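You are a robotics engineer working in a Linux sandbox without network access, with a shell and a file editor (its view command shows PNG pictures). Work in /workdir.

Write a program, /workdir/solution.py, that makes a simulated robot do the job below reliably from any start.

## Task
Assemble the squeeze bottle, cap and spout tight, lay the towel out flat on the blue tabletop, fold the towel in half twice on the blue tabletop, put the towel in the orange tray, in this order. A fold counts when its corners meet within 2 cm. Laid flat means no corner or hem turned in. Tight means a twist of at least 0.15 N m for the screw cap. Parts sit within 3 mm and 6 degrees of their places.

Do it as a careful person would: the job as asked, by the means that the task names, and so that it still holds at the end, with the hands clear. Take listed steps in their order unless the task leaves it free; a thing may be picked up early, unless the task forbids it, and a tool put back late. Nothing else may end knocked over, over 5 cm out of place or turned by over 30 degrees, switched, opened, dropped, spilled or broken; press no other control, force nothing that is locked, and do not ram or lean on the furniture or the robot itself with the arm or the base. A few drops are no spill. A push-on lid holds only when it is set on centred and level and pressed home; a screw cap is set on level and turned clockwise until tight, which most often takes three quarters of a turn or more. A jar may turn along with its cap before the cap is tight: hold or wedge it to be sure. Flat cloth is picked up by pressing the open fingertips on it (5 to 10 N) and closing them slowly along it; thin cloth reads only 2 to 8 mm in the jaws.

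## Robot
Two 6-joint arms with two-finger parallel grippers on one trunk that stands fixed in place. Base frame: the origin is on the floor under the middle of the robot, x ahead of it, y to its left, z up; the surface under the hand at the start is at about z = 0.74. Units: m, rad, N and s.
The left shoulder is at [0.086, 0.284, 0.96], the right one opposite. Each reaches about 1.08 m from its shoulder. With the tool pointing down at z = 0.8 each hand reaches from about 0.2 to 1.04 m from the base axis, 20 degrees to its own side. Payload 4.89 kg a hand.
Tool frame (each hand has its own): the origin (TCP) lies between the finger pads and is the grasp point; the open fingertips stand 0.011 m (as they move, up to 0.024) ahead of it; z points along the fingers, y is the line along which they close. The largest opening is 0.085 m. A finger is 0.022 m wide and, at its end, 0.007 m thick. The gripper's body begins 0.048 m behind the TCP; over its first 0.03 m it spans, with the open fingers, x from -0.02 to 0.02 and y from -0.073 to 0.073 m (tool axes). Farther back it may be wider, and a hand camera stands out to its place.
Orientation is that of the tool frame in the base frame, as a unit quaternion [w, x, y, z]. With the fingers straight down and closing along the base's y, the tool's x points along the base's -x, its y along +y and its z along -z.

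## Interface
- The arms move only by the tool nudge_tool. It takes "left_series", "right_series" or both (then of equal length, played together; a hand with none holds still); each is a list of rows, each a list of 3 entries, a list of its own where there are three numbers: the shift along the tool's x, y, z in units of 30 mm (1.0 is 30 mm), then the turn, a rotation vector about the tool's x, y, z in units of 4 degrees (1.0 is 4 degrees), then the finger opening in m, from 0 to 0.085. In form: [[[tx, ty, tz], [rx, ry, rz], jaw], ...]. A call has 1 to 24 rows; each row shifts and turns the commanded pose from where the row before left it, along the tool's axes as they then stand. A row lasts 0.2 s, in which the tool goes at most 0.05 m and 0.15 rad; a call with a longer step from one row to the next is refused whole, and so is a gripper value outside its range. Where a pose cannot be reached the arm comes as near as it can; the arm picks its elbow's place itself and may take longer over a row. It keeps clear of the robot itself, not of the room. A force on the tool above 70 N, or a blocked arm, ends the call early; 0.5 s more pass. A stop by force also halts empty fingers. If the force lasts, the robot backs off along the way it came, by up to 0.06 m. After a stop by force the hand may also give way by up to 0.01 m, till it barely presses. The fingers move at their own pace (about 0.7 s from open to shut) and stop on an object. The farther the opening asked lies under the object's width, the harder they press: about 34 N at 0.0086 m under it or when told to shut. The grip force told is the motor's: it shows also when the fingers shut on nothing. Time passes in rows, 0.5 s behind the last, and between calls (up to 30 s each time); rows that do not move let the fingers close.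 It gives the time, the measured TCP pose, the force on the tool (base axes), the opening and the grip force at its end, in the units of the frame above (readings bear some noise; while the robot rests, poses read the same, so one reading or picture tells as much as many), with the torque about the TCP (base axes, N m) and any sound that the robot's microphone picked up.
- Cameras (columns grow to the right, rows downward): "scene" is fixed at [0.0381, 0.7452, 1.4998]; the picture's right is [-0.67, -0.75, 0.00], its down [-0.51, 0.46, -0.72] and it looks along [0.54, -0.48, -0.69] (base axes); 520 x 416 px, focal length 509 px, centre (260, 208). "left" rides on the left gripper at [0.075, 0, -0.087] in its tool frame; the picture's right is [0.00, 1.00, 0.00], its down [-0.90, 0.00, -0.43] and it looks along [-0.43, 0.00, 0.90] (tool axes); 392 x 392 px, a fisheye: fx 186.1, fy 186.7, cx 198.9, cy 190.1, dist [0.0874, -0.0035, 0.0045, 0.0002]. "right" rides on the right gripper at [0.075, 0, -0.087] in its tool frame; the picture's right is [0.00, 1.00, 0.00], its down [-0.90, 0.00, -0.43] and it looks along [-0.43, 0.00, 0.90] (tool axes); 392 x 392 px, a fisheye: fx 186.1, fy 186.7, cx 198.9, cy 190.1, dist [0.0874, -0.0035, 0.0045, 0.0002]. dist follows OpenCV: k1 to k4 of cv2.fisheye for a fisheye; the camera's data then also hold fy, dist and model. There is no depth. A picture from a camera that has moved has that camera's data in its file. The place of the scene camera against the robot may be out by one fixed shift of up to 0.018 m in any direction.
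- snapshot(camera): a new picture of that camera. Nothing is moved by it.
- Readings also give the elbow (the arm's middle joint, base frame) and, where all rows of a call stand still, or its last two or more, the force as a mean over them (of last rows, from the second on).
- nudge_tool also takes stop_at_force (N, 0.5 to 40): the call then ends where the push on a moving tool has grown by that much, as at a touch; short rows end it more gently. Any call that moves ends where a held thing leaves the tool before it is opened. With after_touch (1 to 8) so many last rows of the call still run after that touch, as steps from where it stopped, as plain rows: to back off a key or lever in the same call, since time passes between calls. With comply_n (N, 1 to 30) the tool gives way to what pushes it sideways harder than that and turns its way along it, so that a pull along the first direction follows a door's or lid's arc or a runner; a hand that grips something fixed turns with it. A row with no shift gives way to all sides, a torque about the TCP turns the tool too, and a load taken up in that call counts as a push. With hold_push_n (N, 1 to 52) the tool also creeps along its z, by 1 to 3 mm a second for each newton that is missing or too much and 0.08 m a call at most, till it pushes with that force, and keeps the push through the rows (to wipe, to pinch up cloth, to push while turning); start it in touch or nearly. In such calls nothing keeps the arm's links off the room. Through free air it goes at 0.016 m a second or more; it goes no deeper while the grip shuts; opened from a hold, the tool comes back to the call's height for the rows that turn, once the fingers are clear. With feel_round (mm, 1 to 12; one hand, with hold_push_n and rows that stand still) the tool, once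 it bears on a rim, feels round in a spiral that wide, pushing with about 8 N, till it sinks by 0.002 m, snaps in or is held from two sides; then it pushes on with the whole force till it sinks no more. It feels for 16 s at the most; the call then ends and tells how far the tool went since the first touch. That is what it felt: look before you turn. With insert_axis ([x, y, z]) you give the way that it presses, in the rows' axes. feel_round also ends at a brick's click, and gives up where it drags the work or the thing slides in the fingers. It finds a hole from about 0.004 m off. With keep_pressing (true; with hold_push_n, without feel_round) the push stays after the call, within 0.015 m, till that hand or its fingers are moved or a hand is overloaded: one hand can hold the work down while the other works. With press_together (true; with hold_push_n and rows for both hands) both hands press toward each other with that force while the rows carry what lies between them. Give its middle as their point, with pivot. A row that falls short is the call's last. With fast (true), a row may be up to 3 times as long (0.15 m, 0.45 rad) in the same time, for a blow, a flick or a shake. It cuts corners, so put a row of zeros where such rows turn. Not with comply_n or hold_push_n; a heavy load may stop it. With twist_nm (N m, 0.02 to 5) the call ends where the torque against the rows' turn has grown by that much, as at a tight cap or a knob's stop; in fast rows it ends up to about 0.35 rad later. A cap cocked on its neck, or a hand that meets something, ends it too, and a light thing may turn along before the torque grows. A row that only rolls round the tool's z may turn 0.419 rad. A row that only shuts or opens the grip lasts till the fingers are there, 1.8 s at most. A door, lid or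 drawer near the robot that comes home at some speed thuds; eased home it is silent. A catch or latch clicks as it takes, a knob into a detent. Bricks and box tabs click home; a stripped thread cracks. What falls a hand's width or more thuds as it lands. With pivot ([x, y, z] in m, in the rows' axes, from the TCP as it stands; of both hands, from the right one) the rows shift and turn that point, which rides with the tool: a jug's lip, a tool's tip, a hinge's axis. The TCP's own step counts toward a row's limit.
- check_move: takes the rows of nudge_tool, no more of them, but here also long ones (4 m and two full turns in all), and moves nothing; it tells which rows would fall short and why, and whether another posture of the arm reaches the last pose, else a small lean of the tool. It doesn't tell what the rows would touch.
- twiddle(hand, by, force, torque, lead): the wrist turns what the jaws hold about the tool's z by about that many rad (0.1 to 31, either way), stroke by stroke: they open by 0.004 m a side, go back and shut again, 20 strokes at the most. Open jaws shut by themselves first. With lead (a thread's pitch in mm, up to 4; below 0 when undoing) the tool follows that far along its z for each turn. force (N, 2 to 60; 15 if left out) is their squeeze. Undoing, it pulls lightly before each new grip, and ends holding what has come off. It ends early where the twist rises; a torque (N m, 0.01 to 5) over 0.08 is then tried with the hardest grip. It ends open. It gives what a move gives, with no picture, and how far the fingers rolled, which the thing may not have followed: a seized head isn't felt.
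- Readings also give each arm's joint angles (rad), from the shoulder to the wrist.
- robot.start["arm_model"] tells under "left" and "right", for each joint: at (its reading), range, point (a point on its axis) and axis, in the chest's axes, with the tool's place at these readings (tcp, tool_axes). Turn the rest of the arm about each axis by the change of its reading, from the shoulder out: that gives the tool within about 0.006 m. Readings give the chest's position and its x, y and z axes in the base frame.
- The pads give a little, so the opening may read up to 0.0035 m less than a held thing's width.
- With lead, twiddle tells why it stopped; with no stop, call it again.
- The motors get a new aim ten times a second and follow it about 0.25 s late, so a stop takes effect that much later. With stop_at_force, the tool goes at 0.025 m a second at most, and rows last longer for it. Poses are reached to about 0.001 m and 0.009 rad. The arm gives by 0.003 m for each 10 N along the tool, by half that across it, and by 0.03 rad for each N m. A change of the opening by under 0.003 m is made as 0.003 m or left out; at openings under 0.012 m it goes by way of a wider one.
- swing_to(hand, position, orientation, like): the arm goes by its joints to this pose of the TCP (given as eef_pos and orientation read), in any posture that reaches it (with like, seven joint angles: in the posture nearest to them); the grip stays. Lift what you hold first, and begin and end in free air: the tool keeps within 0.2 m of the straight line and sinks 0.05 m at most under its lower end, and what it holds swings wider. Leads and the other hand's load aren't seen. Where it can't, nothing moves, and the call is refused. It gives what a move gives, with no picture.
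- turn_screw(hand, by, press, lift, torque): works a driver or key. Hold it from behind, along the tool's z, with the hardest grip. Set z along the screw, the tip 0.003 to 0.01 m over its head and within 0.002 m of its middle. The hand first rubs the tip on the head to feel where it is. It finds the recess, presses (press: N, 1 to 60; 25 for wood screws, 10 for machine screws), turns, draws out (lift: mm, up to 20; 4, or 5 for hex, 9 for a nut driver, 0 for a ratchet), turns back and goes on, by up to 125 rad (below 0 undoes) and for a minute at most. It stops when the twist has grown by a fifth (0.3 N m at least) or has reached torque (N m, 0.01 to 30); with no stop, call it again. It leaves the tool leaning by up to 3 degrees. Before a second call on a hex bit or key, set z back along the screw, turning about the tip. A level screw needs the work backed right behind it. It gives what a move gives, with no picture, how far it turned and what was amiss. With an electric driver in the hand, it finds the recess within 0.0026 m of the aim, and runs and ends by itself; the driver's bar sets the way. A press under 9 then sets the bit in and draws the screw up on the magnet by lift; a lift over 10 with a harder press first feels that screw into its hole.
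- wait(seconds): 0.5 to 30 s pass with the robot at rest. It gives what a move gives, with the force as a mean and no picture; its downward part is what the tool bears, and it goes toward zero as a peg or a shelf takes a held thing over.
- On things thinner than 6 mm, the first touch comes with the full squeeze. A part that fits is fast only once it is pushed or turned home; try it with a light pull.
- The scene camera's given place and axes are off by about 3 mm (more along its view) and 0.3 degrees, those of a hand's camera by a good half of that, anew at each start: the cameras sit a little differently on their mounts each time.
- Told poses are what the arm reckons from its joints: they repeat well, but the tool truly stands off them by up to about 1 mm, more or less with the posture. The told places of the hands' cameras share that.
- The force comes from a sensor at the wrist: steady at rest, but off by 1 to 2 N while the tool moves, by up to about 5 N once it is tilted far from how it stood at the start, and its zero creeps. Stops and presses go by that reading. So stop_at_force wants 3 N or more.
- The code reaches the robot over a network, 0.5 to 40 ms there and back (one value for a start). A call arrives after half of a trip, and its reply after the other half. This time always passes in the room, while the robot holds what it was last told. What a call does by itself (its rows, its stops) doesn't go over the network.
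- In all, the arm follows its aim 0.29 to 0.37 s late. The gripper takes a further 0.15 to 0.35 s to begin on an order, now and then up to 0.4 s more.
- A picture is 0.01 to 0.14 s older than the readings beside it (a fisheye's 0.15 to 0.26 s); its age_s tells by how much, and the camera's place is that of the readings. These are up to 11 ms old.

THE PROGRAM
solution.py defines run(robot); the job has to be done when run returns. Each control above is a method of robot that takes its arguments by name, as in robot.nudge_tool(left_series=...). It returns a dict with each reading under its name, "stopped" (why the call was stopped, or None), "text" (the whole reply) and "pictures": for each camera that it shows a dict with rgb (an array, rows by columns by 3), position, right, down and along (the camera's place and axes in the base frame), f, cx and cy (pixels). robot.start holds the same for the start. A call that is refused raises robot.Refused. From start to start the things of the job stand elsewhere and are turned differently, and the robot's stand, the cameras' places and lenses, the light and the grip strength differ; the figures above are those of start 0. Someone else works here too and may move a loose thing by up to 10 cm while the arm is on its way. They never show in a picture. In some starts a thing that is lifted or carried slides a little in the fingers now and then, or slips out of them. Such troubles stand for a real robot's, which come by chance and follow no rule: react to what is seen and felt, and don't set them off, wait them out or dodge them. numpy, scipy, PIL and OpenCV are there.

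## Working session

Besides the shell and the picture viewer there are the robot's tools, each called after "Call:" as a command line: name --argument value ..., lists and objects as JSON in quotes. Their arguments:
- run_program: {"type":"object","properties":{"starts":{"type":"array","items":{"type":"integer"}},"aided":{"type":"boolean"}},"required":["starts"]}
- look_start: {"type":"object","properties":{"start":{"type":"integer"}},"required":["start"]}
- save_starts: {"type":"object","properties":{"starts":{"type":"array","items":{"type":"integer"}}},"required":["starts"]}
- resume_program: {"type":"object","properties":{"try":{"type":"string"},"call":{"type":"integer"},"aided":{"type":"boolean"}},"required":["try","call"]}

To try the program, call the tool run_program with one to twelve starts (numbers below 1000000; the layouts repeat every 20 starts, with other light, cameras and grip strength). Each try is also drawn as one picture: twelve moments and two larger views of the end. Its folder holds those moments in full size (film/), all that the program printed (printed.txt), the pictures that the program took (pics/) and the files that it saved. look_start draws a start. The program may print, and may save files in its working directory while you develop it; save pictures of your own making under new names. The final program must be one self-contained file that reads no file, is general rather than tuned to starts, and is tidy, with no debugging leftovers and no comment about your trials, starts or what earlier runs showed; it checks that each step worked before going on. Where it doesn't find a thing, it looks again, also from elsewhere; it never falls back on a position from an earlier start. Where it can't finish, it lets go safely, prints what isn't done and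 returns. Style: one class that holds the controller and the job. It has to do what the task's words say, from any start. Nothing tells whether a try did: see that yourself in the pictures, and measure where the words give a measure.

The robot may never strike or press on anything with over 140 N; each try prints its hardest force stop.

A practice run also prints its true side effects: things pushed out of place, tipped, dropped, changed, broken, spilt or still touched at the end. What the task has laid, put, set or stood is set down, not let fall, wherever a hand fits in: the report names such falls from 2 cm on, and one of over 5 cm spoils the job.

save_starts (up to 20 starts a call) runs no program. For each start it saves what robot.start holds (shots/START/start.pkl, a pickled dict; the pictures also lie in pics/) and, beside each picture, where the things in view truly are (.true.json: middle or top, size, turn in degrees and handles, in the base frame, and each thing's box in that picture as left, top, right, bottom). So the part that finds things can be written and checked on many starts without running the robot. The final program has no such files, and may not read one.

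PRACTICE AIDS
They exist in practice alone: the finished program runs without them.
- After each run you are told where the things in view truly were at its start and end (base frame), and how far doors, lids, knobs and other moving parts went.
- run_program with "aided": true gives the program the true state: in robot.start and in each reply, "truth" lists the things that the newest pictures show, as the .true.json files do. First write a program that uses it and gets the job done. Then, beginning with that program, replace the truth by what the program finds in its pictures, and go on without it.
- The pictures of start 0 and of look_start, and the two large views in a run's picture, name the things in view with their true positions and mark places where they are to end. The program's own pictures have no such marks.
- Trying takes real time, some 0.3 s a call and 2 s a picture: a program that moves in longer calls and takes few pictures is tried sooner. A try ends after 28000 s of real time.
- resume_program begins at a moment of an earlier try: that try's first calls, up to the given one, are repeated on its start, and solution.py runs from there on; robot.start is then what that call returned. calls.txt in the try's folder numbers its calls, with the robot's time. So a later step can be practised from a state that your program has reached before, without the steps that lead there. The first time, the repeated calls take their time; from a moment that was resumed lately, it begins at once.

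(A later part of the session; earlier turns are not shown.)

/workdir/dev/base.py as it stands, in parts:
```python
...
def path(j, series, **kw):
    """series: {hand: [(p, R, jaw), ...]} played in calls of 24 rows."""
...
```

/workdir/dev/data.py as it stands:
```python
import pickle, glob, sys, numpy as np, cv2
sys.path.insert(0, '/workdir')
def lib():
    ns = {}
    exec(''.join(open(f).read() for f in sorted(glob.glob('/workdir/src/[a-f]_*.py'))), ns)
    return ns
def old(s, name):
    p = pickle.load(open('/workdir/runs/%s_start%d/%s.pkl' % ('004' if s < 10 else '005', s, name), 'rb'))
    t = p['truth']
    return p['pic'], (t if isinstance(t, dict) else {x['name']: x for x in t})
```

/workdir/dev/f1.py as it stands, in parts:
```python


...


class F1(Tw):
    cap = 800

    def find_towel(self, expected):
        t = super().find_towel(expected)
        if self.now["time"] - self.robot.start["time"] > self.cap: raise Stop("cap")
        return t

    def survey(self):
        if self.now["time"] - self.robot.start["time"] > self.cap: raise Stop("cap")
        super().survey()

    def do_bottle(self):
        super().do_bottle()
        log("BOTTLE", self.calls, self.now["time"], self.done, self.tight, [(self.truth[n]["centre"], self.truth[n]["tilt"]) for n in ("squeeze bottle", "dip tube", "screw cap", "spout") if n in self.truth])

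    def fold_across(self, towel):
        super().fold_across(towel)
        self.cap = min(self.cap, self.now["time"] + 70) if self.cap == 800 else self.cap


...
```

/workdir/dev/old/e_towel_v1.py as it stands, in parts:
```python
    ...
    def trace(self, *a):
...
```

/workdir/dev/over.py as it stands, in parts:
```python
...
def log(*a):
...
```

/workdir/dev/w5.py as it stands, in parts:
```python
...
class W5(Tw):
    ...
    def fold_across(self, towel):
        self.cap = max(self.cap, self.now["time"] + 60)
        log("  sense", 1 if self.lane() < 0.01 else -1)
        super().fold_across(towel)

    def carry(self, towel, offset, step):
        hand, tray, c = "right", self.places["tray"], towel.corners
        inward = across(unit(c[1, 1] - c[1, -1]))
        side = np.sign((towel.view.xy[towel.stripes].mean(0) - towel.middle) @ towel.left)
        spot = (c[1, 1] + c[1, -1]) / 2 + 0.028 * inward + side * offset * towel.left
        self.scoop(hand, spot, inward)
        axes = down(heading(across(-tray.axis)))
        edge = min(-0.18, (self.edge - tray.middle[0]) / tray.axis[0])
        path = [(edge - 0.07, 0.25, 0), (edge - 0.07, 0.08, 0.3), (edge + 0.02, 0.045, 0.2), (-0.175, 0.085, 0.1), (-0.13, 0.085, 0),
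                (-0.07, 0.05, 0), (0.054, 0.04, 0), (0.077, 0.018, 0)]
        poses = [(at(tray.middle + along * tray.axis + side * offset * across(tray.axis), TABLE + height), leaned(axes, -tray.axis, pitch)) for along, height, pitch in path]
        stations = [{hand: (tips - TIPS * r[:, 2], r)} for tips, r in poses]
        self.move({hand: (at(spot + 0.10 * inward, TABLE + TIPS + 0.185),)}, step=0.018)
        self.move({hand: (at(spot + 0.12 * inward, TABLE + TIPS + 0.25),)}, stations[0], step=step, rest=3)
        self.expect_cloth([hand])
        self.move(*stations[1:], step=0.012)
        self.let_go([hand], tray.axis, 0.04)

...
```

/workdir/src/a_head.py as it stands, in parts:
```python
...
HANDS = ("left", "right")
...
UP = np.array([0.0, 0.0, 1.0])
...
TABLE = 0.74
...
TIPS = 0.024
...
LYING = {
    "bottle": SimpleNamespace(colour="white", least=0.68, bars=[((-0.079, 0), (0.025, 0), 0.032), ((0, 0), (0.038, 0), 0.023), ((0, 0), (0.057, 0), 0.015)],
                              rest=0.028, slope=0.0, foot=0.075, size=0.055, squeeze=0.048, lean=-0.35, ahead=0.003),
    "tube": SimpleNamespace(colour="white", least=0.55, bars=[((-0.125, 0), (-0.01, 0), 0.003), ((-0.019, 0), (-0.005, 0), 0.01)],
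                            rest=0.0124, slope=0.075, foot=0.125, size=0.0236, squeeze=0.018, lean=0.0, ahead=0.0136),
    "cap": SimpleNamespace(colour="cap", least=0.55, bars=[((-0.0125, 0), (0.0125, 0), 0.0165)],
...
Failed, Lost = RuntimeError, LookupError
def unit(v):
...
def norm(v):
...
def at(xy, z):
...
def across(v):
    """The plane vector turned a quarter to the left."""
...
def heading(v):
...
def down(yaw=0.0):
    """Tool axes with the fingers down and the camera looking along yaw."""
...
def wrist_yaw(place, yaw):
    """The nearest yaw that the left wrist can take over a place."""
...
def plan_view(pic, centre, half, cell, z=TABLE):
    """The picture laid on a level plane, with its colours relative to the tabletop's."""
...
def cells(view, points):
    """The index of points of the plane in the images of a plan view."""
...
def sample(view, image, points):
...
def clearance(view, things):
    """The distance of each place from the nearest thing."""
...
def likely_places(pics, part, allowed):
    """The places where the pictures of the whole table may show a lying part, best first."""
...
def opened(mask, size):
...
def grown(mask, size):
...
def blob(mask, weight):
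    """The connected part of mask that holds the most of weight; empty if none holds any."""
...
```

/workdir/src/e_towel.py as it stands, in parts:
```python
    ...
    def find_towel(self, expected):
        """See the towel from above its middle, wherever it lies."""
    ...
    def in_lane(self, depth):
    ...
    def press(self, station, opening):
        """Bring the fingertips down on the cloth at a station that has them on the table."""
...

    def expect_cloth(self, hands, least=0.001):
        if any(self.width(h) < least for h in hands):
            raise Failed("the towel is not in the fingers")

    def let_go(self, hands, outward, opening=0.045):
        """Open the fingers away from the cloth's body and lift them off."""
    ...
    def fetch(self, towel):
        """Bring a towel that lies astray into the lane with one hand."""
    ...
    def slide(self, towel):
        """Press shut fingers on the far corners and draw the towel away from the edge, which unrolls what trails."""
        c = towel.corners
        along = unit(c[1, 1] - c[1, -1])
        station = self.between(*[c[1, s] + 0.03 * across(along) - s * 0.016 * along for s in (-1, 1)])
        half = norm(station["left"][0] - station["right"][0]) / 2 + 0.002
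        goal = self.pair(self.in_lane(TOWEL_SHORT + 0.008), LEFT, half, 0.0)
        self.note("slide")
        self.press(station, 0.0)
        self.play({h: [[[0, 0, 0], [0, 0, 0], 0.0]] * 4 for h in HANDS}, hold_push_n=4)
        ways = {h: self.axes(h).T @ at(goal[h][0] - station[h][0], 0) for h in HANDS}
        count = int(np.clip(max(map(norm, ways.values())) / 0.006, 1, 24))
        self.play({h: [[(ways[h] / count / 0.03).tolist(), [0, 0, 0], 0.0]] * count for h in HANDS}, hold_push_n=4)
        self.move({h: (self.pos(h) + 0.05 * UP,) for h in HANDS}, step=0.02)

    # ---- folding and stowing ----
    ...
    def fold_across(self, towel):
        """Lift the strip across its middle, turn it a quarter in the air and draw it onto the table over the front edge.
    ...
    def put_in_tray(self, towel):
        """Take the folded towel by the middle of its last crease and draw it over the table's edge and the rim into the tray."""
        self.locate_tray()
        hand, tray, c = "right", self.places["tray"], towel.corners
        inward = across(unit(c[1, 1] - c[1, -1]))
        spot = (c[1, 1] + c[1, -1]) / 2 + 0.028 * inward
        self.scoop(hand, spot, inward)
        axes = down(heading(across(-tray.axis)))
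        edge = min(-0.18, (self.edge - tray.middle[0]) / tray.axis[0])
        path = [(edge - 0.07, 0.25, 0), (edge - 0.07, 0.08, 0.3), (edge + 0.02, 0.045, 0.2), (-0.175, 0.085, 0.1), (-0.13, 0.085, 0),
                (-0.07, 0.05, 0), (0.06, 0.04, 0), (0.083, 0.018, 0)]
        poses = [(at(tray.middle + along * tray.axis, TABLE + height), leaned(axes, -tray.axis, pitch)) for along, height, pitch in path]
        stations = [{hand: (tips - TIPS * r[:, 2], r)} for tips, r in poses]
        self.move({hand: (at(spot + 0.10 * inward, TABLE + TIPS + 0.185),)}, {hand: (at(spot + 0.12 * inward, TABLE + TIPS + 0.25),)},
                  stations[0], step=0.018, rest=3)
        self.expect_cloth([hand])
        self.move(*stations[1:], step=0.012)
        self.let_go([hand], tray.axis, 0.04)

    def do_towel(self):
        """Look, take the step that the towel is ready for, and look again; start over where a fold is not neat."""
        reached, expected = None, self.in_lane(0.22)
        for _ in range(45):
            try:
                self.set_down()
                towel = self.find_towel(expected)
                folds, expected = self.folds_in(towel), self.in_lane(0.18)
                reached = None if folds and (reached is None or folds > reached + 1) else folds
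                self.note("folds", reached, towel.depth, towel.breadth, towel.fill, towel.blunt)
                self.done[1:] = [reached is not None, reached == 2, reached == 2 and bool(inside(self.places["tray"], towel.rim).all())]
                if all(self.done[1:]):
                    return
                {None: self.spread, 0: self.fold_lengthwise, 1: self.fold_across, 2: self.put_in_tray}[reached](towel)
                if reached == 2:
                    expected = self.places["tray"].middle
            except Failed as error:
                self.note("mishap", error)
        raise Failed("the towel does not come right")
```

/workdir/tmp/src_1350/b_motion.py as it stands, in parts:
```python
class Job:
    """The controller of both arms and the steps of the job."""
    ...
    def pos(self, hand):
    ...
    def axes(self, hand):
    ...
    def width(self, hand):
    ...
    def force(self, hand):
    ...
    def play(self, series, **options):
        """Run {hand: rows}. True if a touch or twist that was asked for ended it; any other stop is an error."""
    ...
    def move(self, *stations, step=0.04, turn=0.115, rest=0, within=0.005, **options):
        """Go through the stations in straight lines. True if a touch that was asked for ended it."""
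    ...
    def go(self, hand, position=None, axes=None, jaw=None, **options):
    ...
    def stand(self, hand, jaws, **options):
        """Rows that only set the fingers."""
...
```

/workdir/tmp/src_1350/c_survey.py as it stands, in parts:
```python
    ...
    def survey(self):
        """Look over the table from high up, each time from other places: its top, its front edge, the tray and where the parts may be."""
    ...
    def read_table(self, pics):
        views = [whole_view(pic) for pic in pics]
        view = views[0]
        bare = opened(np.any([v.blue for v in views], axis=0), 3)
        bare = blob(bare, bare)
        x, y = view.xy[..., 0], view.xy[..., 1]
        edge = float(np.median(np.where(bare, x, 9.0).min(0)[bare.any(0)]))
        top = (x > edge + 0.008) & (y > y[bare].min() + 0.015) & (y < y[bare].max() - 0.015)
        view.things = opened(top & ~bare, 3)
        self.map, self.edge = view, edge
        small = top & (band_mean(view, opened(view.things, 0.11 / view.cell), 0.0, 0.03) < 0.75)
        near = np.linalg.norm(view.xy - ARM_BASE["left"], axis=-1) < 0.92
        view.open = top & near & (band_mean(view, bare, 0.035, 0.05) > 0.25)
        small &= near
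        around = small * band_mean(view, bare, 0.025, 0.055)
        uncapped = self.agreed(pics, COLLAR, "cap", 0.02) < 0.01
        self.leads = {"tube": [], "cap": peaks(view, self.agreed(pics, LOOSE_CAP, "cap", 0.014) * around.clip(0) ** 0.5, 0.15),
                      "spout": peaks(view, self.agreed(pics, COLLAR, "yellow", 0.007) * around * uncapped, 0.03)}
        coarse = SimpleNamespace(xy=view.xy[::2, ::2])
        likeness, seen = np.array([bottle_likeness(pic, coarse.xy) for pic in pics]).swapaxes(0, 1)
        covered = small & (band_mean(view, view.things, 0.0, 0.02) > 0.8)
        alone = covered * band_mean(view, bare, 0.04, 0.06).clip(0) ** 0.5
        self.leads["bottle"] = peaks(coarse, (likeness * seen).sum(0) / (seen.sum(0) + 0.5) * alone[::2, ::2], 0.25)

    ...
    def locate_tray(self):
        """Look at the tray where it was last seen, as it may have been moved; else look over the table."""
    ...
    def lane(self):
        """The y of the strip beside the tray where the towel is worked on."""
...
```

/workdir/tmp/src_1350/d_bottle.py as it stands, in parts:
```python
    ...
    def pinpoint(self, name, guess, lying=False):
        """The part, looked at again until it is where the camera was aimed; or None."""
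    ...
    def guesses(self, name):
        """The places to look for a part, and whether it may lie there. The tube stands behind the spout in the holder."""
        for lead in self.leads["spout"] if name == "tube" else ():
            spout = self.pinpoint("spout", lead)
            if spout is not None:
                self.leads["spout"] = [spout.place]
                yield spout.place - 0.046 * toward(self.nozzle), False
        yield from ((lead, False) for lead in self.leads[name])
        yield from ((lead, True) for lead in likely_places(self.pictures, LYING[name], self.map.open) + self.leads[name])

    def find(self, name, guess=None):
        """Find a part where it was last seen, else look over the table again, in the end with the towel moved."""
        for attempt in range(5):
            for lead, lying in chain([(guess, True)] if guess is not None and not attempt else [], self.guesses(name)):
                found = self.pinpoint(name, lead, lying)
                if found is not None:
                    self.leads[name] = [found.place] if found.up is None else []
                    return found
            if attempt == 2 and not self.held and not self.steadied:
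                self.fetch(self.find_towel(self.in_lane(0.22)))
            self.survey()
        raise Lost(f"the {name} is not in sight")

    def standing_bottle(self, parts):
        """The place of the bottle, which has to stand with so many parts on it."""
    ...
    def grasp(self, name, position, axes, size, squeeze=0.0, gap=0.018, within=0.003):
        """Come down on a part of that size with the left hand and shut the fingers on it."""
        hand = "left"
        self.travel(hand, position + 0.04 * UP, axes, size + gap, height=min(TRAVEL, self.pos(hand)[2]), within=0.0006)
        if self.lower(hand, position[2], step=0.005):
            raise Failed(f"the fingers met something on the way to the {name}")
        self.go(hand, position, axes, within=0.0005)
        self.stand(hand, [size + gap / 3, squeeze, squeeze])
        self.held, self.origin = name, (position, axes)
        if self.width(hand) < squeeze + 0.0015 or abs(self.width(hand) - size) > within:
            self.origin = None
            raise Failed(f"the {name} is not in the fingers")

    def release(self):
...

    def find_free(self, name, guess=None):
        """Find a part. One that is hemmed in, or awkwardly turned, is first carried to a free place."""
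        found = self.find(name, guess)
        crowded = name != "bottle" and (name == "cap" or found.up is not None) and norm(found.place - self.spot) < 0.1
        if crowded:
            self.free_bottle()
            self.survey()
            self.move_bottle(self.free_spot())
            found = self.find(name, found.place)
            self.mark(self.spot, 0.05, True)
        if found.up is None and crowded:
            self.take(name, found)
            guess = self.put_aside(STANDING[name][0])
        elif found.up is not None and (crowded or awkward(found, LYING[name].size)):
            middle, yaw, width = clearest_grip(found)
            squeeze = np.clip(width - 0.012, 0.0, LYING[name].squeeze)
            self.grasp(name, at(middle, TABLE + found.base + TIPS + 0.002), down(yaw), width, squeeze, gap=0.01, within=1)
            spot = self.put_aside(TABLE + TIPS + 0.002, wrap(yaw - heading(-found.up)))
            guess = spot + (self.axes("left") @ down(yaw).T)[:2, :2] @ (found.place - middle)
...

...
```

```bash
cd /workdir; ls runs | tail -30 | tr '\n' ' '; echo; ls runs/049_start114 | tr '\n' ' ' | cut -c1-900; echo; sed -n 1,40p runs/049_start114/log.txt | cut -c1-200; grep -n -E '^(6[5-9]|7[0-9]|8[0-2]) ' runs/049_start114/trace.txt | cut -c1-220
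```

```text
050_start208 050_start209 050_start210 050_start211 051_start116 052_start200 053_start220 053_start221 053_start222 053_start226 053_start228 053_start231 053_start232 053_start233 053_start236 053_start238 053_start240 053_start242 054_start260 054_start262 054_start268 054_start272 054_start273 054_start278 054_start280 054_start281 054_start282 054_start288 054_start292 054_start298 
calls.txt film film.png log.txt m342.png m344.png p002.pkl p003.pkl p005.pkl p006.pkl p008.pkl p009.pkl p012.pkl p014.pkl p027.pkl p029.pkl p031.pkl p033.pkl p035.pkl p037.pkl p039.pkl p041.pkl p043.pkl p050.pkl p063.pkl p065.pkl p067.pkl p069.pkl p071.pkl p080.pkl p082.pkl p084.pkl p086.pkl p088.pkl p090.pkl p092.pkl p094.pkl p096.pkl p099.pkl p100.pkl p102.pkl p103.pkl p105.pkl p106.pkl p109.pkl p111.pkl p113.pkl p115.pkl p117.pkl p119.pkl p121.pkl p123.pkl p125.pkl p127.pkl p129.pkl p131.pkl p133.pkl p135.pkl p137.pkl p140.pkl p141.pkl p143.pkl p144.pkl p146.pkl p147.pkl p150.pkl p152.pkl p154.pkl p156.pkl p158.pkl p160.pkl p162.pkl p164.pkl p166.pkl p174.pkl p175.pkl p177.pkl p178.pkl p180.pkl p181.pkl p184.pkl p186.pkl p188.pkl p190.pkl p192.pkl p194.pkl p196.pkl p198.pkl p200.pkl p202.pkl p204.pkl p220.pkl p222.pkl p244.pkl p246.pkl p248.pkl p250.pkl p252.pkl p254.pkl p256.pkl p258

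 survey 10 edge 0.3112 tray [0.56, -0.2688] {'tube': [], 'cap': [[0.499, 0.306]], 'spout': [[0.704, 0.329]], 'bottle': [[0.554, 0.519], [0.709, 0.364], [0.769, 0.649]]}
 locate 12 bottle 0 err [-2.6, 2.4]
 locate 14 bottle 0 err [-2.8, 2.3]
      27 squeeze bottle [0.474, 0.485, 0.804] tilt 0
 locate 27 bottle 0 err [-2.4, 2.0]
 mount [-1.6468, -1.5651, -1.043]
 locate 43 tube  err [-0.1, -0.1]
      50 dip tube [0.504, 0.484, 0.958] tilt 0 inhand [-0.4, -0.3, 79.1]
 locate 50 bottle 0 err [0.1, 0.3]
      63 dip tube [0.474, 0.485, 0.81] tilt 0
 locate 63 bottle 1 err [0.1, -0.1]
 locate 71 cap  err [-1.2, -0.5]
      80 screw cap [0.506, 0.486, 0.958] tilt 75 inhand [-15.6, 1.2, 20.2]
      82 screw cap [0.737, 0.372, 0.957] tilt 75 inhand [-15.9, 0.7, 19.6]
      82 spout [0.708, 0.322, 0.806] tilt 4
      84 screw cap [0.737, 0.312, 0.957] tilt 75 inhand [-15.5, 0.7, 20.0]
      84 spout [0.708, 0.32, 0.806] tilt 7
      86 screw cap [0.746, 0.332, 0.958] tilt 75 inhand [-15.0, 0.5, 19.9]
      86 spout [0.708, 0.321, 0.806] tilt 5
      88 screw cap [0.746, 0.272, 0.958] tilt 75 inhand [-15.8, 1.0, 19.7]
      88 spout [0.709, 0.32, 0.806] tilt 8
      90 screw cap [0.557, 0.283, 0.959] tilt 75 inhand [-15.7, 1.1, 19.2]
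      90 spout [0.708, 0.323, 0.806] tilt 0
      92 screw cap [0.556, 0.223, 0.959] tilt 75 inhand [-15.1, 1.0, 19.4]
      94 screw cap [0.506, 0.486, 0.957] tilt 75 inhand [-15.3, 0.8, 19.8]
      96 screw cap [0.506, 0.426, 0.958] tilt 75 inhand [-15.5, 1.0, 19.5]
      99 screw cap [0.465, 0.561, 1.07] tilt 76 inhand [-15.6, 1.1, 19.5]
   101 heard: thud
      102 squeeze bottle [0.56, 0.565, 0.768] tilt 90
      102 dip tube [0.577, 0.578, 0.761] tilt 90
      102 screw cap [0.706, 0.661, 1.072] tilt 76 inhand [-15.3, 1.1, 19.4]
      105 screw cap [0.664, 0.341, 1.07] tilt 76 inhand [-15.2, 0.4, 19.8]
 survey 107 edge 0.3112 tray [0.56, -0.2675] {'tube': [], 'cap': [[0.884, 0.691]], 'spout': [[0.706, 0.326], [0.711, 0.296]], 'bottle': [[0.709, 0.384], [0.774, 0.714], [0.709, 0.314]]}
      109 screw cap [0.739, 0.384, 0.957] tilt 75 inhand [-16.0, 0.8, 20.0]
      111 screw cap [0.803, 0.715, 0.958] tilt 76 inhand [-15.5, 0.6, 19.8]
      113 screw cap [0.741, 0.315, 0.958] tilt 75 inhand [-15.9, 1.4, 20.2]
      115 screw cap [0.881, 0.497, 0.959] tilt 76 inhand [-14.9, 0.3, 19.5]
      117 screw cap [0.882, 0.437, 0.959] tilt 76 inhand [-15.7, 1.0, 19.7]
      119 screw cap [0.836, 0.487, 0.958] tilt 76 inhand [-14.9, 0.5, 20.0]
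      121 screw cap [0.836, 0.427, 0.959] tilt 76 inhand [-15.2, 0.2, 19.3]
46:66 nudge_tool t=97.4 {} | l [0.5133, 0.2463, 0.9354] F[0.1, 0.3, -0.4] T[-0.04, 0.05, -0.01] w0.0396 []
47:68 nudge_tool t=99.2 {} | l [0.5149, 0.3007, 0.9346] F[0.1, -0.4, 0.1] T[0.05, 0.03, -0.01] w0.0396 []
48:70 nudge_tool t=100.7 {} | l [0.5143, 0.2406, 0.9345] F[0.3, 0.6, 0.3] T[-0.09, 0.05, -0.01] w0.0396 []
49:72 nudge_tool t=103.4 {} | l [0.4983, 0.2993, 0.8131] F[-0.1, 0.0, 0.2] T[0.01, -0.02, 0.0] w0.0508 []
50:73 nudge_tool t=105.9 {'stop_at_force': 4} | l [0.4994, 0.3, 0.7725] F[0.1, -0.1, 0.3] T[0.01, 0.04, 0.01] w0.0508 []
51:74 nudge_tool t=106.7 {} | l [0.4985, 0.2992, 0.7727] F[0.3, 0.1, 0.2] T[-0.01, 0.05, 0.0] w0.0508 []
52:75 nudge_tool t=108.6 {} | l [0.4989, 0.2934, 0.7775] F[-1.2, -17.9, 11.3] T[-0.56, 0.02, -0.2] w0.0336 []
53:76 nudge_tool t=110.1 {} | l [0.4982, 0.2987, 0.787] F[0.4, -0.1, -0.5] T[0.0, 0.06, -0.02] w0.0336 []
54:77 wait t=111.1 {'seconds': 0.5} | l [0.4982, 0.2987, 0.7871] F[0.2, -0.2, -0.6] T[0.02, 0.04, -0.02] w0.0336 | r [0.4006, -0.5197, 1.0395] F[0.2, 0.3, 0.3] T[-0.04, 0.02, 0.0] w0.0853 []
55:78 nudge_tool t=112.4 {} | l [0.4994, 0.2939, 0.7917] F[0.3, 0.3, -0.2] T[-0.04, 0.05, -0.02] w0.0336 []
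56:79 nudge_tool t=115.5 {} | l [0.4904, 0.4848, 0.9782] F[0.3, -0.7, -0.7] T[0.09, 0.02, -0.02] w0.0336 []
57:81 nudge_tool t=120.2 {} | l [0.7212, 0.3714, 0.9767] F[-0.2, 0.2, -0.7] T[-0.04, -0.02, 0.0] w0.0336 []
```

```bash
cd /workdir; cat > /tmp/v.py <<'E'
import pickle, cv2, numpy as np, sys
exec(open('src/a_head.py').read())
ims=[]
for n in (69,71):
    d=pickle.load(open('runs/049_start114/p%03d.pkl'%n,'rb'))
    v=plan_view(d['pic'],(.499,.306),0.1,0.0005,TABLE+.012)
    ims.append(v.rgb[...,::-1])
cv2.imwrite('tmp/v.png',np.hstack(ims))
E
python3 /tmp/v.py
```

```text
(no output)
```

View /workdir/tmp/v.png

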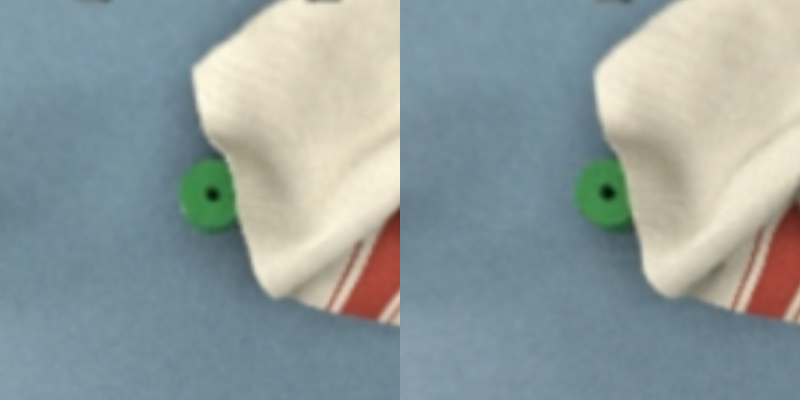

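```bash
cd /workdir; cat > /tmp/f.py <<'E'
import re,glob,numpy as np
out=[]
for f in sorted(glob.glob('runs/04[6-9]_*/trace.txt')):
    prev=None
    for l in open(f):
        m=re.match(r"(\d+) nudge_tool t=\S+ (\{.*?\}) \| l (\[.*?\]) F(\[.*?\]) T\S+ \S+ \S+ w([\d.]+) \[",l)
        if not m: prev=None; continue
        p,F,w=np.array(eval(m[3])),np.array(eval(m[4])),float(m[5])
        if prev is not None and m[2]=='{}' and prev[2]-w>0.008 and w>0.01 and np.linalg.norm(p-prev[0])<0.01:
            out.append((round(float(np.linalg.norm(F-prev[1])),1),round(w,4),f.split('/')[1],m[1]))
        prev=p,F,w
out.sort(reverse=True); print(len(out)); print(out[:14])
E
python3 /tmp/f.py; cat dev/tcheck5.py
```

```text
import glob, pickle, sys, re, os
exec(''.join(open(f).read() for f in sorted(glob.glob('src/[a-f]_*.py'))))
class J(Job):
    def __init__(s,d):
        s.d=d; s.edge=d['edge']; s.places={}
        t=d['truth']['tray']
        s.places['tray']=SimpleNamespace(middle=np.array(t.get('centre',t.get('top'))[:2]),axis=np.array([1.,0]),length=.3,width=.225,height=.035)
    def look_down(s,c): return s.d['pic']
rows=[];flat=[]
for f in sorted(sum([glob.glob('runs/%s_start*/p*.pkl'%r) for r in sys.argv[1:]],[])):
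    n=os.path.basename(f)[1:4]
    if not os.path.exists(os.path.dirname(f)+'/m'+n+'.png'): continue
    d=pickle.load(open(f,'rb')); tr=d['truth'].get('towel')
    if not tr or 'tray' not in d['truth']: continue
    own=np.array(tr['own_corners']); j=J(d)
    t=j.see_towel(own.mean(0)[:2]+[.03,0])
    if t is None: continue
    name=f[5:-4].replace('_start','_')
    if t.depth<.19 and t.breadth>.41:
        g=[norm(own[i]-own[k]) for i in range(4) for k in range(i) if norm(own[i]-own[k])<.2]
        o,i=stripe_depths(t,t.corners[-1,1],t.corners[-1,-1],.012)
        rows.append((max(g) if len(g)==2 else 1,'%-13s %s gaps %s | depth %3d br %3d fill %.3f blunt %2d outer %2.0f inner %2.0f'%(name,j.folds_in(t),[round(x*1000) for x in g],t.depth*1000,t.breadth*1000,t.fill,t.blunt*1000,o.min()*1000,i.max()*1000)))
    if t.depth>.29 and t.breadth>.42 and t.fill>.92:
        flat.append((tr['lies_open'],'%-13s %s open %s top %s cz %s | depth %3d br %3d fill %.3f blunt %2d'%(name,j.folds_in(t),tr['lies_open'],tr['top_z'],round(own[:,2].max()*1000-740),t.depth*1000,t.breadth*1000,t.fill,t.blunt*1000)))
for r in sorted(rows): print(r[1])
print()
for r in sorted(flat): print(r[1])Traceback (most recent call last):
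  File "/tmp/f.py", line 8, in <module>
    p,F,w=np.array(eval(m[3])),np.array(eval(m[4])),float(m[5])
                                        ~~~~^^^^^^
  File "<string>", line 1
    [0.5, 0.6, 0.6] T[-0.08, 0.07, 0.01] w0.0850 | r [0.5191, -0.4395, 1.09] F[0.6, 0.8, 0.2]
                    ^
SyntaxError: invalid syntax
```

```bash
cd /workdir; cat > /tmp/g.py <<'E'
import re,glob,numpy as np
for f in sorted(glob.glob('runs/049_*/log.txt')+glob.glob('runs/05[0-4]_*/log.txt')):
    L=open(f).read().split('\n'); row=[]
    for i,l in enumerate(L):
        if l.startswith('see') and i+1<len(L) and ' folds ' in L[i+1]:
            st=L[i+1].split()[2]
            m=re.match(r"see \d+ t \d+ (\S+) (\S+) (\[.*?\]) (.*)",l)
            if st=='0':
                if row: print(f.split('/')[1],' | '.join(row))
                row=['flat %s top %s z %s'%(m[1],m[2],[round((z-.74)*1000) for z in eval(m[4])])]
            elif row:
                g=eval(m[3]); row.append('%s:%s'%(st,max(g) if len(g)==6 else g))
                if st=='None': print(f.split('/')[1],' | '.join(row)); row=[]
    if row: print(f.split('/')[1],' | '.join(row))
E
python3 /tmp/g.py
```

```text
049_start101 flat 0.99 top 0.745 z [4, 1, 1, 1] | 1:[7, 8] | 2:8 | 2:19
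049_start102 flat 1.0 top 0.745 z [1, 1, 1, 1] | 1:[7, 9] | 2:10 | 2:10
049_start104 flat 1.0 top 0.748 z [1, 1, 3, 1] | 1:[7, 7] | 2:12 | 2:19
049_start105 flat 1.0 top 0.746 z [6, 1, 1, 1] | 1:[5, 5] | 2:7 | 2:25
049_start107 flat 1.0 top 0.747 z [1, 1, 1, 1] | 1:[7, 4] | 2:6 | 2:9
049_start108 flat 1.0 top 0.746 z [1, 1, 1, 1] | 1:[4, 8] | 2:7 | 2:40
049_start110 flat 1.0 top 0.745 z [1, 1, 1, 1] | 1:[7, 5] | None:[5, 27, 77, 82]
049_start111 flat 1.0 top 0.744 z [1, 1, 1, 1] | 1:[5, 7] | None:74
049_start116 flat 0.99 top 0.745 z [1, 1, 1, 1] | 1:[9, 10] | None:81
049_start119 flat 1.0 top 0.745 z [5, 1, 1, 1] | 1:[6, 8] | 2:7 | 2:9
050_start200 flat 0.99 top 0.747 z [1, 1, 1, 1] | 1:[5, 8] | 2:11
050_start201 flat 1.0 top 0.746 z [5, 1, 1, 1] | 1:[5, 7] | 2:7
050_start202 flat 0.99 top 0.744 z [1, 1, 1, 1] | 1:[6, 7] | 2:8
050_start204 flat 1.0 top 0.747 z [1, 1, 1, 1]
050_start205 flat 0.99 top 0.765 z [6, 25, 1, 1] | 1:[9, 6] | None:24
050_start208 flat 1.0 top 0.751 z [5, 6, 1, 1] | 1:[10, 7] | None:89
050_start209 flat 1.0 top 0.745 z [1, 1, 1, 1] | 1:[5, 7] | 2:7
050_start210 flat 1.0 top 0.745 z [1, 1, 1, 1] | 1:[6, 7] | 2:17
050_start211 flat 1.0 top 0.75 z [1, 10, 4, 1] | 1:[7, 7]
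053_start220 flat 0.99 top 0.749 z [1, 1, 1, 1] | 1:[8, 4] | None:[25, 17]
053_start222 flat 1.0 top 0.745 z [1, 1, 1, 1] | 1:[5, 7] | None:[33, 6]
053_start228 flat 1.0 top 0.747 z [1, 1, 1, 1] | 1:[8, 7] | None:[11, 34]
053_start228 flat 1.0 top 0.752 z [1, 12, 5, 4]
053_start232 flat 1.0 top 0.747 z [1, 1, 1, 1] | 1:[8, 7] | None:[67, 23]
053_start238 flat 0.99 top 0.747 z [2, 1, 1, 1] | 1:[7, 10] | None:[23, 29]
053_start240 flat 1.0 top 0.746 z [1, 1, 2, 1] | 1:[7, 8] | None:[15, 23]
053_start242 flat 1.0 top 0.745 z [1, 1, 1, 1] | 1:[5, 5] | None:[9, 18]
053_start242 flat 1.0 top 0.745 z [2, 4, 1, 1]
054_start260 flat 0.99 top 0.744 z [1, 1, 1, 1] | 1:[5, 7] | None:41
054_start262 flat 1.0 top 0.744 z [1, 1, 1, 1] | 1:[5, 7] | None:[21, 17]
054_start272 flat 0.99 top 0.746 z [6, 1, 1, 1] | 1:[9, 8] | 2:8
054_start273 flat 1.0 top 0.747 z [1, 2, 1, 6] | 1:[5, 8] | None:[14, 35]
054_start280 flat 1.0 top 0.747 z [1, 3, 5, 1] | 1:[6, 3] | None:27
054_start281 flat 0.99 top 0.746 z [1, 1, 1, 1] | 1:[4, 8] | None:[36, 60, 74]
054_start288 flat 0.99 top 0.745 z [2, 1, 3, 1] | 1:[5, 7] | None:45
054_start292 flat 1.0 top 0.749 z [1, 4, 1, 1] | 1:[9, 9] | None:98
```

```bash
cd /workdir; sed -i 's/F(\\\[.\*?\\\]) T/F(\\[[^]]*\\]) T/; s/l (\\\[.\*?\\\]) F/l (\\[[^]]*\\]) F/' /tmp/f.py; python3 /tmp/f.py
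python3 - <<'E'
import re
p='/workdir/src/d_bottle.py'; s=open(p).read()
s=s.replace('''        for attempt in range(5):
            for lead, lying in chain([(guess, True)] if guess is not None and not attempt else [], self.guesses(name)):
                found = self.pinpoint(name, lead, lying)
                if found is not None:
                    self.leads[name] = [found.place] if found.up is None else []
                    return found
            if attempt == 2 and not self.held and not self.steadied:
                self.fetch(self.find_towel(self.in_lane(0.22)))
            self.survey()
''','''        for attempt in range(5):
            for lead, lying in chain([(guess, True)] if guess is not None and not attempt else [], self.guesses(name)):
                found = self.pinpoint(name, lead, lying)
                if found is not None:
                    self.leads[name] = [found.place] if found.up is None else []
                    return found
            if self.steadied or (self.held and attempt):
                raise Failed(f"the {name} is not where it was")
            if attempt == 2:
                self.fetch(self.find_towel(self.in_lane(0.22)))
            self.survey()
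''')
s=s.replace('''        yield from ((lead, False) for lead in self.leads[name])
        yield from ((lead, True) for lead in likely_places(self.pictures, LYING[name], self.map.open) + self.leads[name])
''','''        yield from ((lead, False) for lead in self.leads[name])
        if not self.held:
            yield from ((lead, True) for lead in likely_places(self.pictures, LYING[name], self.map.open) + self.leads[name])
''')
s=s.replace('''        self.stand(hand, [size + gap / 3, squeeze, squeeze])
        self.held, self.origin = name, (position, axes)
        if self.width(hand) < squeeze + 0.0015 or abs(self.width(hand) - size) > within:
            self.origin = None
            raise Failed(f"the {name} is not in the fingers")
''','''        free = self.force(hand)
        self.stand(hand, [size + gap / 3, squeeze, squeeze])
        if self.width(hand) < squeeze + 0.0015 or abs(self.width(hand) - size) > within or norm(self.force(hand) - free) > 14:
            raise Failed(f"the {name} is not fairly in the fingers")
        self.held, self.origin = name, (position, axes)
''')
s=s.replace('''    def find_free(self, name, guess=None):
        """Find a part. One that is hemmed in, or awkwardly turned, is first carried to a free place."""
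        found = self.find(name, guess)
''','''    def uncover(self, place):
        """Draw the towel away from a place that it comes close to. Whether there was any need."""
        towel = self.map.towel
        inner = self.map.xy[clearance(self.map, ~towel) > 0.028]
        if not len(inner) or sample(self.map, clearance(self.map, towel), place) > 0.032:
            return False
        spot = inner[np.abs(np.linalg.norm(inner - place, axis=1) - 0.055).argmin()]
        way = unit(unit(spot - place) + unit(inner.mean(0) - place))
        self.wipe({"left": (at(spot, TABLE + TIPS), down(wrist_yaw(spot, heading(-way))))}, {"left": 0.07 * way})
        self.survey()
        return True

    def find_free(self, name, guess=None):
        """Find a part. One that is hemmed in, or awkwardly turned, is first carried to a free place."""
        found = self.find(name, guess)
        if (name == "cap" or found.up is not None) and self.uncover(found.place):
            found = self.find(name, found.place)
''')
open(p,'w').write(s)

p='/workdir/src/e_towel.py'; s=open(p).read()
s=s.replace('''    def expect_cloth(self''','''    def wipe(self, station, ways):
        """Press shut fingertips on the cloth at a station and draw it along the table, each hand by its way."""
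        self.press(station, 0.0)
        self.play({h: [[[0, 0, 0], [0, 0, 0], 0.0]] * 4 for h in station}, hold_push_n=4)
        count = int(np.clip(max(map(norm, ways.values())) / 0.006, 1, 24))
        self.play({h: [[(self.axes(h).T @ at(ways[h], 0) / count / 0.03).tolist(), [0, 0, 0], 0.0]] * count for h in station}, hold_push_n=4)
        self.move({h: (self.pos(h) + 0.05 * UP,) for h in station}, step=0.02)

    def expect_cloth(self''')
s=s.replace('''        self.press(station, 0.0)
        self.play({h: [[[0, 0, 0], [0, 0, 0], 0.0]] * 4 for h in HANDS}, hold_push_n=4)
        ways = {h: self.axes(h).T @ at(goal[h][0] - station[h][0], 0) for h in HANDS}
        count = int(np.clip(max(map(norm, ways.values())) / 0.006, 1, 24))
        self.play({h: [[(ways[h] / count / 0.03).tolist(), [0, 0, 0], 0.0]] * count for h in HANDS}, hold_push_n=4)
        self.move({h: (self.pos(h) + 0.05 * UP,) for h in HANDS}, step=0.02)
''','''        self.wipe(station, {h: (goal[h][0] - station[h][0])[:2] for h in HANDS})
''')
s=s.replace('''        spot = (c[1, 1] + c[1, -1]) / 2 + 0.028 * inward
''','''        aside = np.copysign(0.008, (towel.view.xy[towel.stripes].mean(0) - towel.middle) @ towel.left)
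        spot = (c[1, 1] + c[1, -1]) / 2 + 0.028 * inward + aside * towel.left
''')
s=s.replace('''(-0.07, 0.05, 0), (0.06, 0.04, 0), (0.083, 0.018, 0)]
        poses = [(at(tray.middle + along * tray.axis, TABLE''','''(-0.07, 0.05, 0), (0.054, 0.04, 0), (0.077, 0.018, 0)]
        poses = [(at(tray.middle + along * tray.axis + aside * across(tray.axis), TABLE''')
s=s.replace('''        self.move({hand: (at(spot + 0.10 * inward, TABLE + TIPS + 0.185),)}, {hand: (at(spot + 0.12 * inward, TABLE + TIPS + 0.25),)},
                  stations[0], step=0.018, rest=3)
''','''        self.go(hand, at(spot + 0.10 * inward, TABLE + TIPS + 0.185), step=0.018)
        self.move({hand: (at(spot + 0.12 * inward, TABLE + TIPS + 0.25),)}, stations[0], step=0.012, rest=3)
''')
s=s.replace('''        self.let_go([hand], tray.axis, 0.04)
''','''        self.let_go([hand], tray.axis, 0.04)
        self.locate_tray()
''')
open(p,'w').write(s)

p='/workdir/src/c_survey.py'; s=open(p).read()
s=s.replace('''        self.map, self.edge = view, edge
''','''        red = np.sum([v.red & ~grown(v.orange, 7) for v in views], axis=0) > 1
        view.towel = blob(opened(view.things & (x < edge + 0.43) & ~np.any([v.cap | v.orange for v in views], axis=0), 9), opened(red, 3))
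        self.map, self.edge = view, edge
''')
open(p,'w').write(s)
E
cat dev/tsurvey.py
```

```text
157
[(21.2, 0.0336, '049_start114', '75'), (5.2, 0.0129, '048_start17', '214'), (3.1, 0.0128, '048_start9', '194'), (2.7, 0.0545, '049_start114', '212'), (2.5, 0.0237, '049_start101', '42'), (1.2, 0.0328, '048_start6', '145'), (1.1, 0.023, '046_start0', '18'), (1.0, 0.0329, '048_start3', '177'), (1.0, 0.0328, '049_start108', '72'), (1.0, 0.0128, '049_start111', '99'), (0.9, 0.0336, '047_start17', '247'), (0.9, 0.0235, '047_start3', '50'), (0.8, 0.054, '049_start114', '230'), (0.8, 0.0238, '048_start0', '128')]
import sys; sys.path.insert(0,'/workdir/dev')
from data import *
L=lib(); globals().update(L)
scores=[]
op=L['peaks']
def pk(view,score,least,apart=0.03):
    f=op(view,score,least,apart); scores.append([round(float(score[np.linalg.norm(view.xy-p,axis=-1)<1e-6][0]),2) for p in f]); return f
L['peaks']=pk
for d in sys.argv[1:]:
    P=[pickle.load(open(f,'rb')) for f in sorted(glob.glob(d+'/p0*.pkl'))[:6]]
    T=P[-1]['truth']; j=Job.__new__(Job); j.places={}; scores.clear()
    j.read_table([p['pic'] for p in P])
    out=[]
    for (k,n),sc in zip((('cap','screw cap'),('spout','spout'),('bottle','squeeze bottle')),scores):
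        out.append('%s %s'%(k,[(int(norm(p-T[n]['centre'][:2])*1000),s) for p,s in zip(j.leads[k],sc)]))
    print(d[5:],*out)
    cv2.imwrite(d+'/things.png',j.map.things.astype(np.uint8)*255)
```

```bash
cd /workdir; sed -i 's/norm(self.force(hand) - free) > 14/norm(self.force(hand) - free) > 10/' src/d_bottle.py; cat > dev/ttowel.py <<'E'
import sys; sys.path.insert(0,'/workdir/dev')
from data import *
L=lib(); globals().update(L)
ims=[]
for d in sys.argv[1:]:
    P=[pickle.load(open(f,'rb')) for f in sorted(glob.glob(d+'/p0*.pkl'))[:6]]
    T=P[-1]['truth']; j=Job.__new__(Job); j.places={}
    j.read_table([p['pic'] for p in P])
    cap=np.array(T['screw cap']['centre'][:2])
    o=np.dstack([j.map.things*120,j.map.things*120,j.map.things*120]).astype(np.uint8); o[j.map.towel]=(0,200,255)
    i,k=cells(j.map,cap); cv2.circle(o,(int(k),int(i)),7,(0,255,0),1)
    dist=sample(j.map,clearance(j.map,j.map.towel),cap)
    o=o[230:510,60:520].copy(); cv2.putText(o,'%s %.3f'%(d[-3:],dist),(5,15),0,.5,(255,255,255)); ims.append(o)
while len(ims)%3: ims.append(ims[0]*0)
cv2.imwrite('tmp/v.png',np.vstack([np.hstack(ims[i:i+3]) for i in range(0,len(ims),3)]))
E
python3 dev/ttowel.py runs/049_start*
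```

```text
(no output)
```

View /workdir/tmp/v.png

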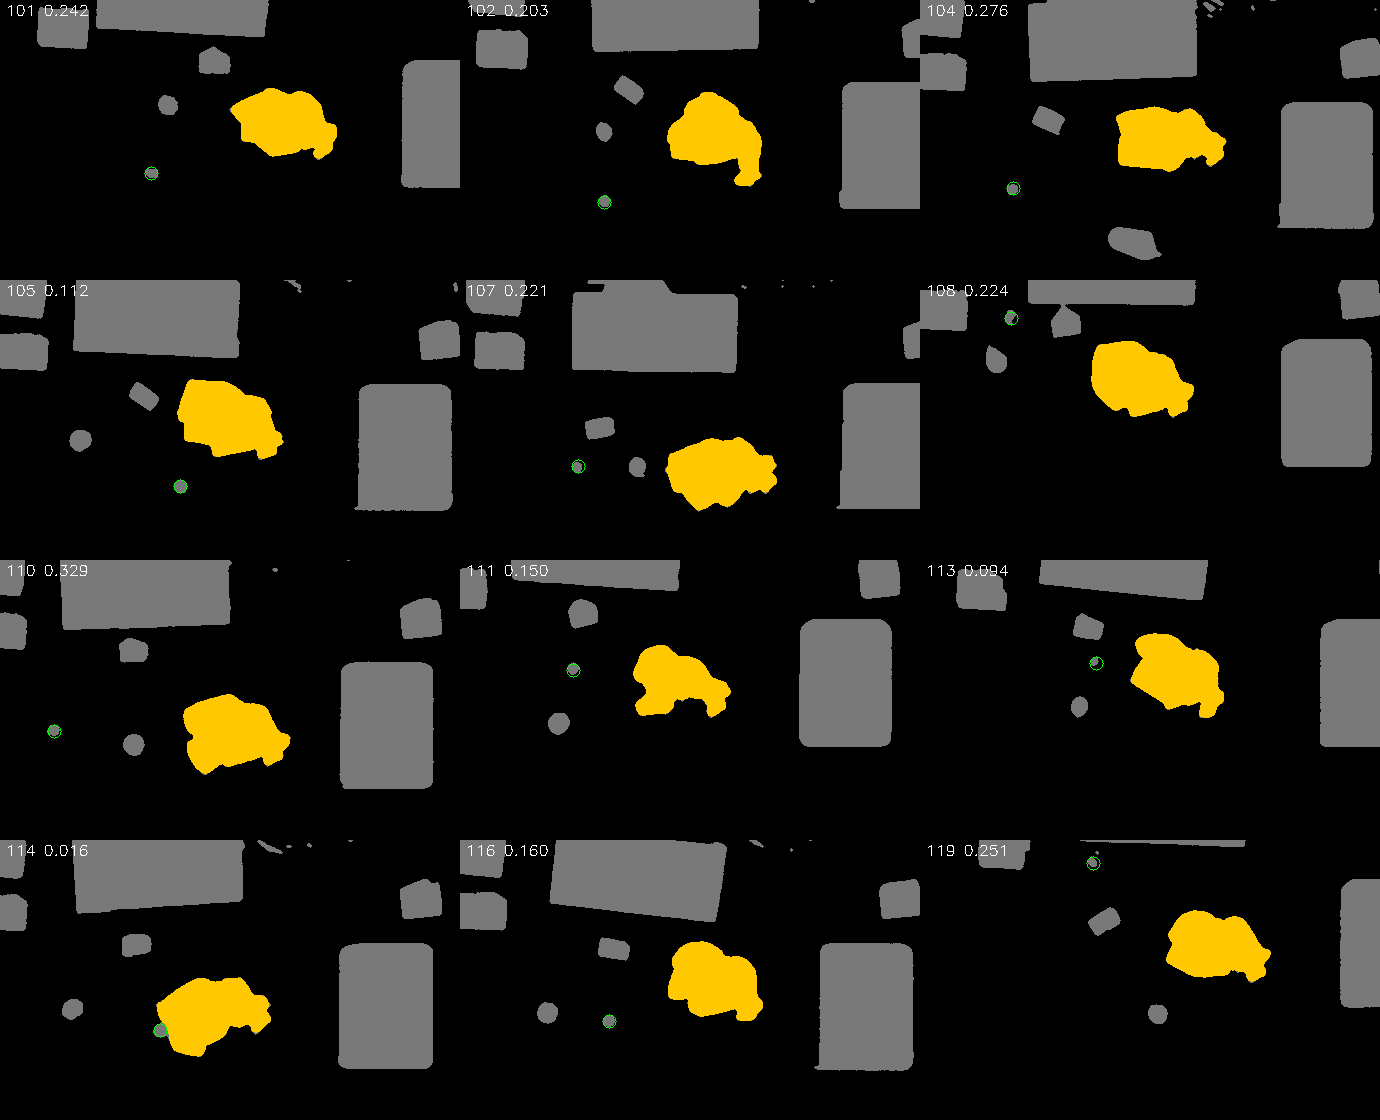

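```bash
cd /workdir; python3 - <<'E'
p='/workdir/src/d_bottle.py'; s=open(p).read()
s=s.replace('''        if (name == "cap" or found.up is not None) and self.uncover(found.place):
            found = self.find(name, found.place)
        crowded = name != "bottle" and (name == "cap" or found.up is not None) and norm(found.place - self.spot) < 0.1
''','''        low = name == "cap" or (name != "bottle" and found.up is not None)
        if low and self.uncover(found.place):
            found = self.find(name, found.place)
        crowded = low and norm(found.place - self.spot) < 0.1
''')
open(p,'w').write(s)
p='/workdir/src/e_towel.py'; s=open(p).read()
s=s.replace("for _ in range(45):","for _ in range(90):")
open(p,'w').write(s)
s=open('/workdir/dev/f1.py').read()
s=s.replace("cap = 800\n","cap = 1400\n").replace('''        super().fold_across(towel)
        self.cap = min(self.cap, self.now["time"] + 70) if self.cap == 800 else self.cap
''','''        log("  sense", 1 if self.lane() < 0.01 else -1)
        self.cap = max(self.cap, self.now["time"] + 110)
        super().fold_across(towel)
''')
open('/workdir/dev/f2.py','w').write(s)
E
cp -r src tmp/src_1500; sh dev/mk.sh f2
```

```text
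14:51:47
```

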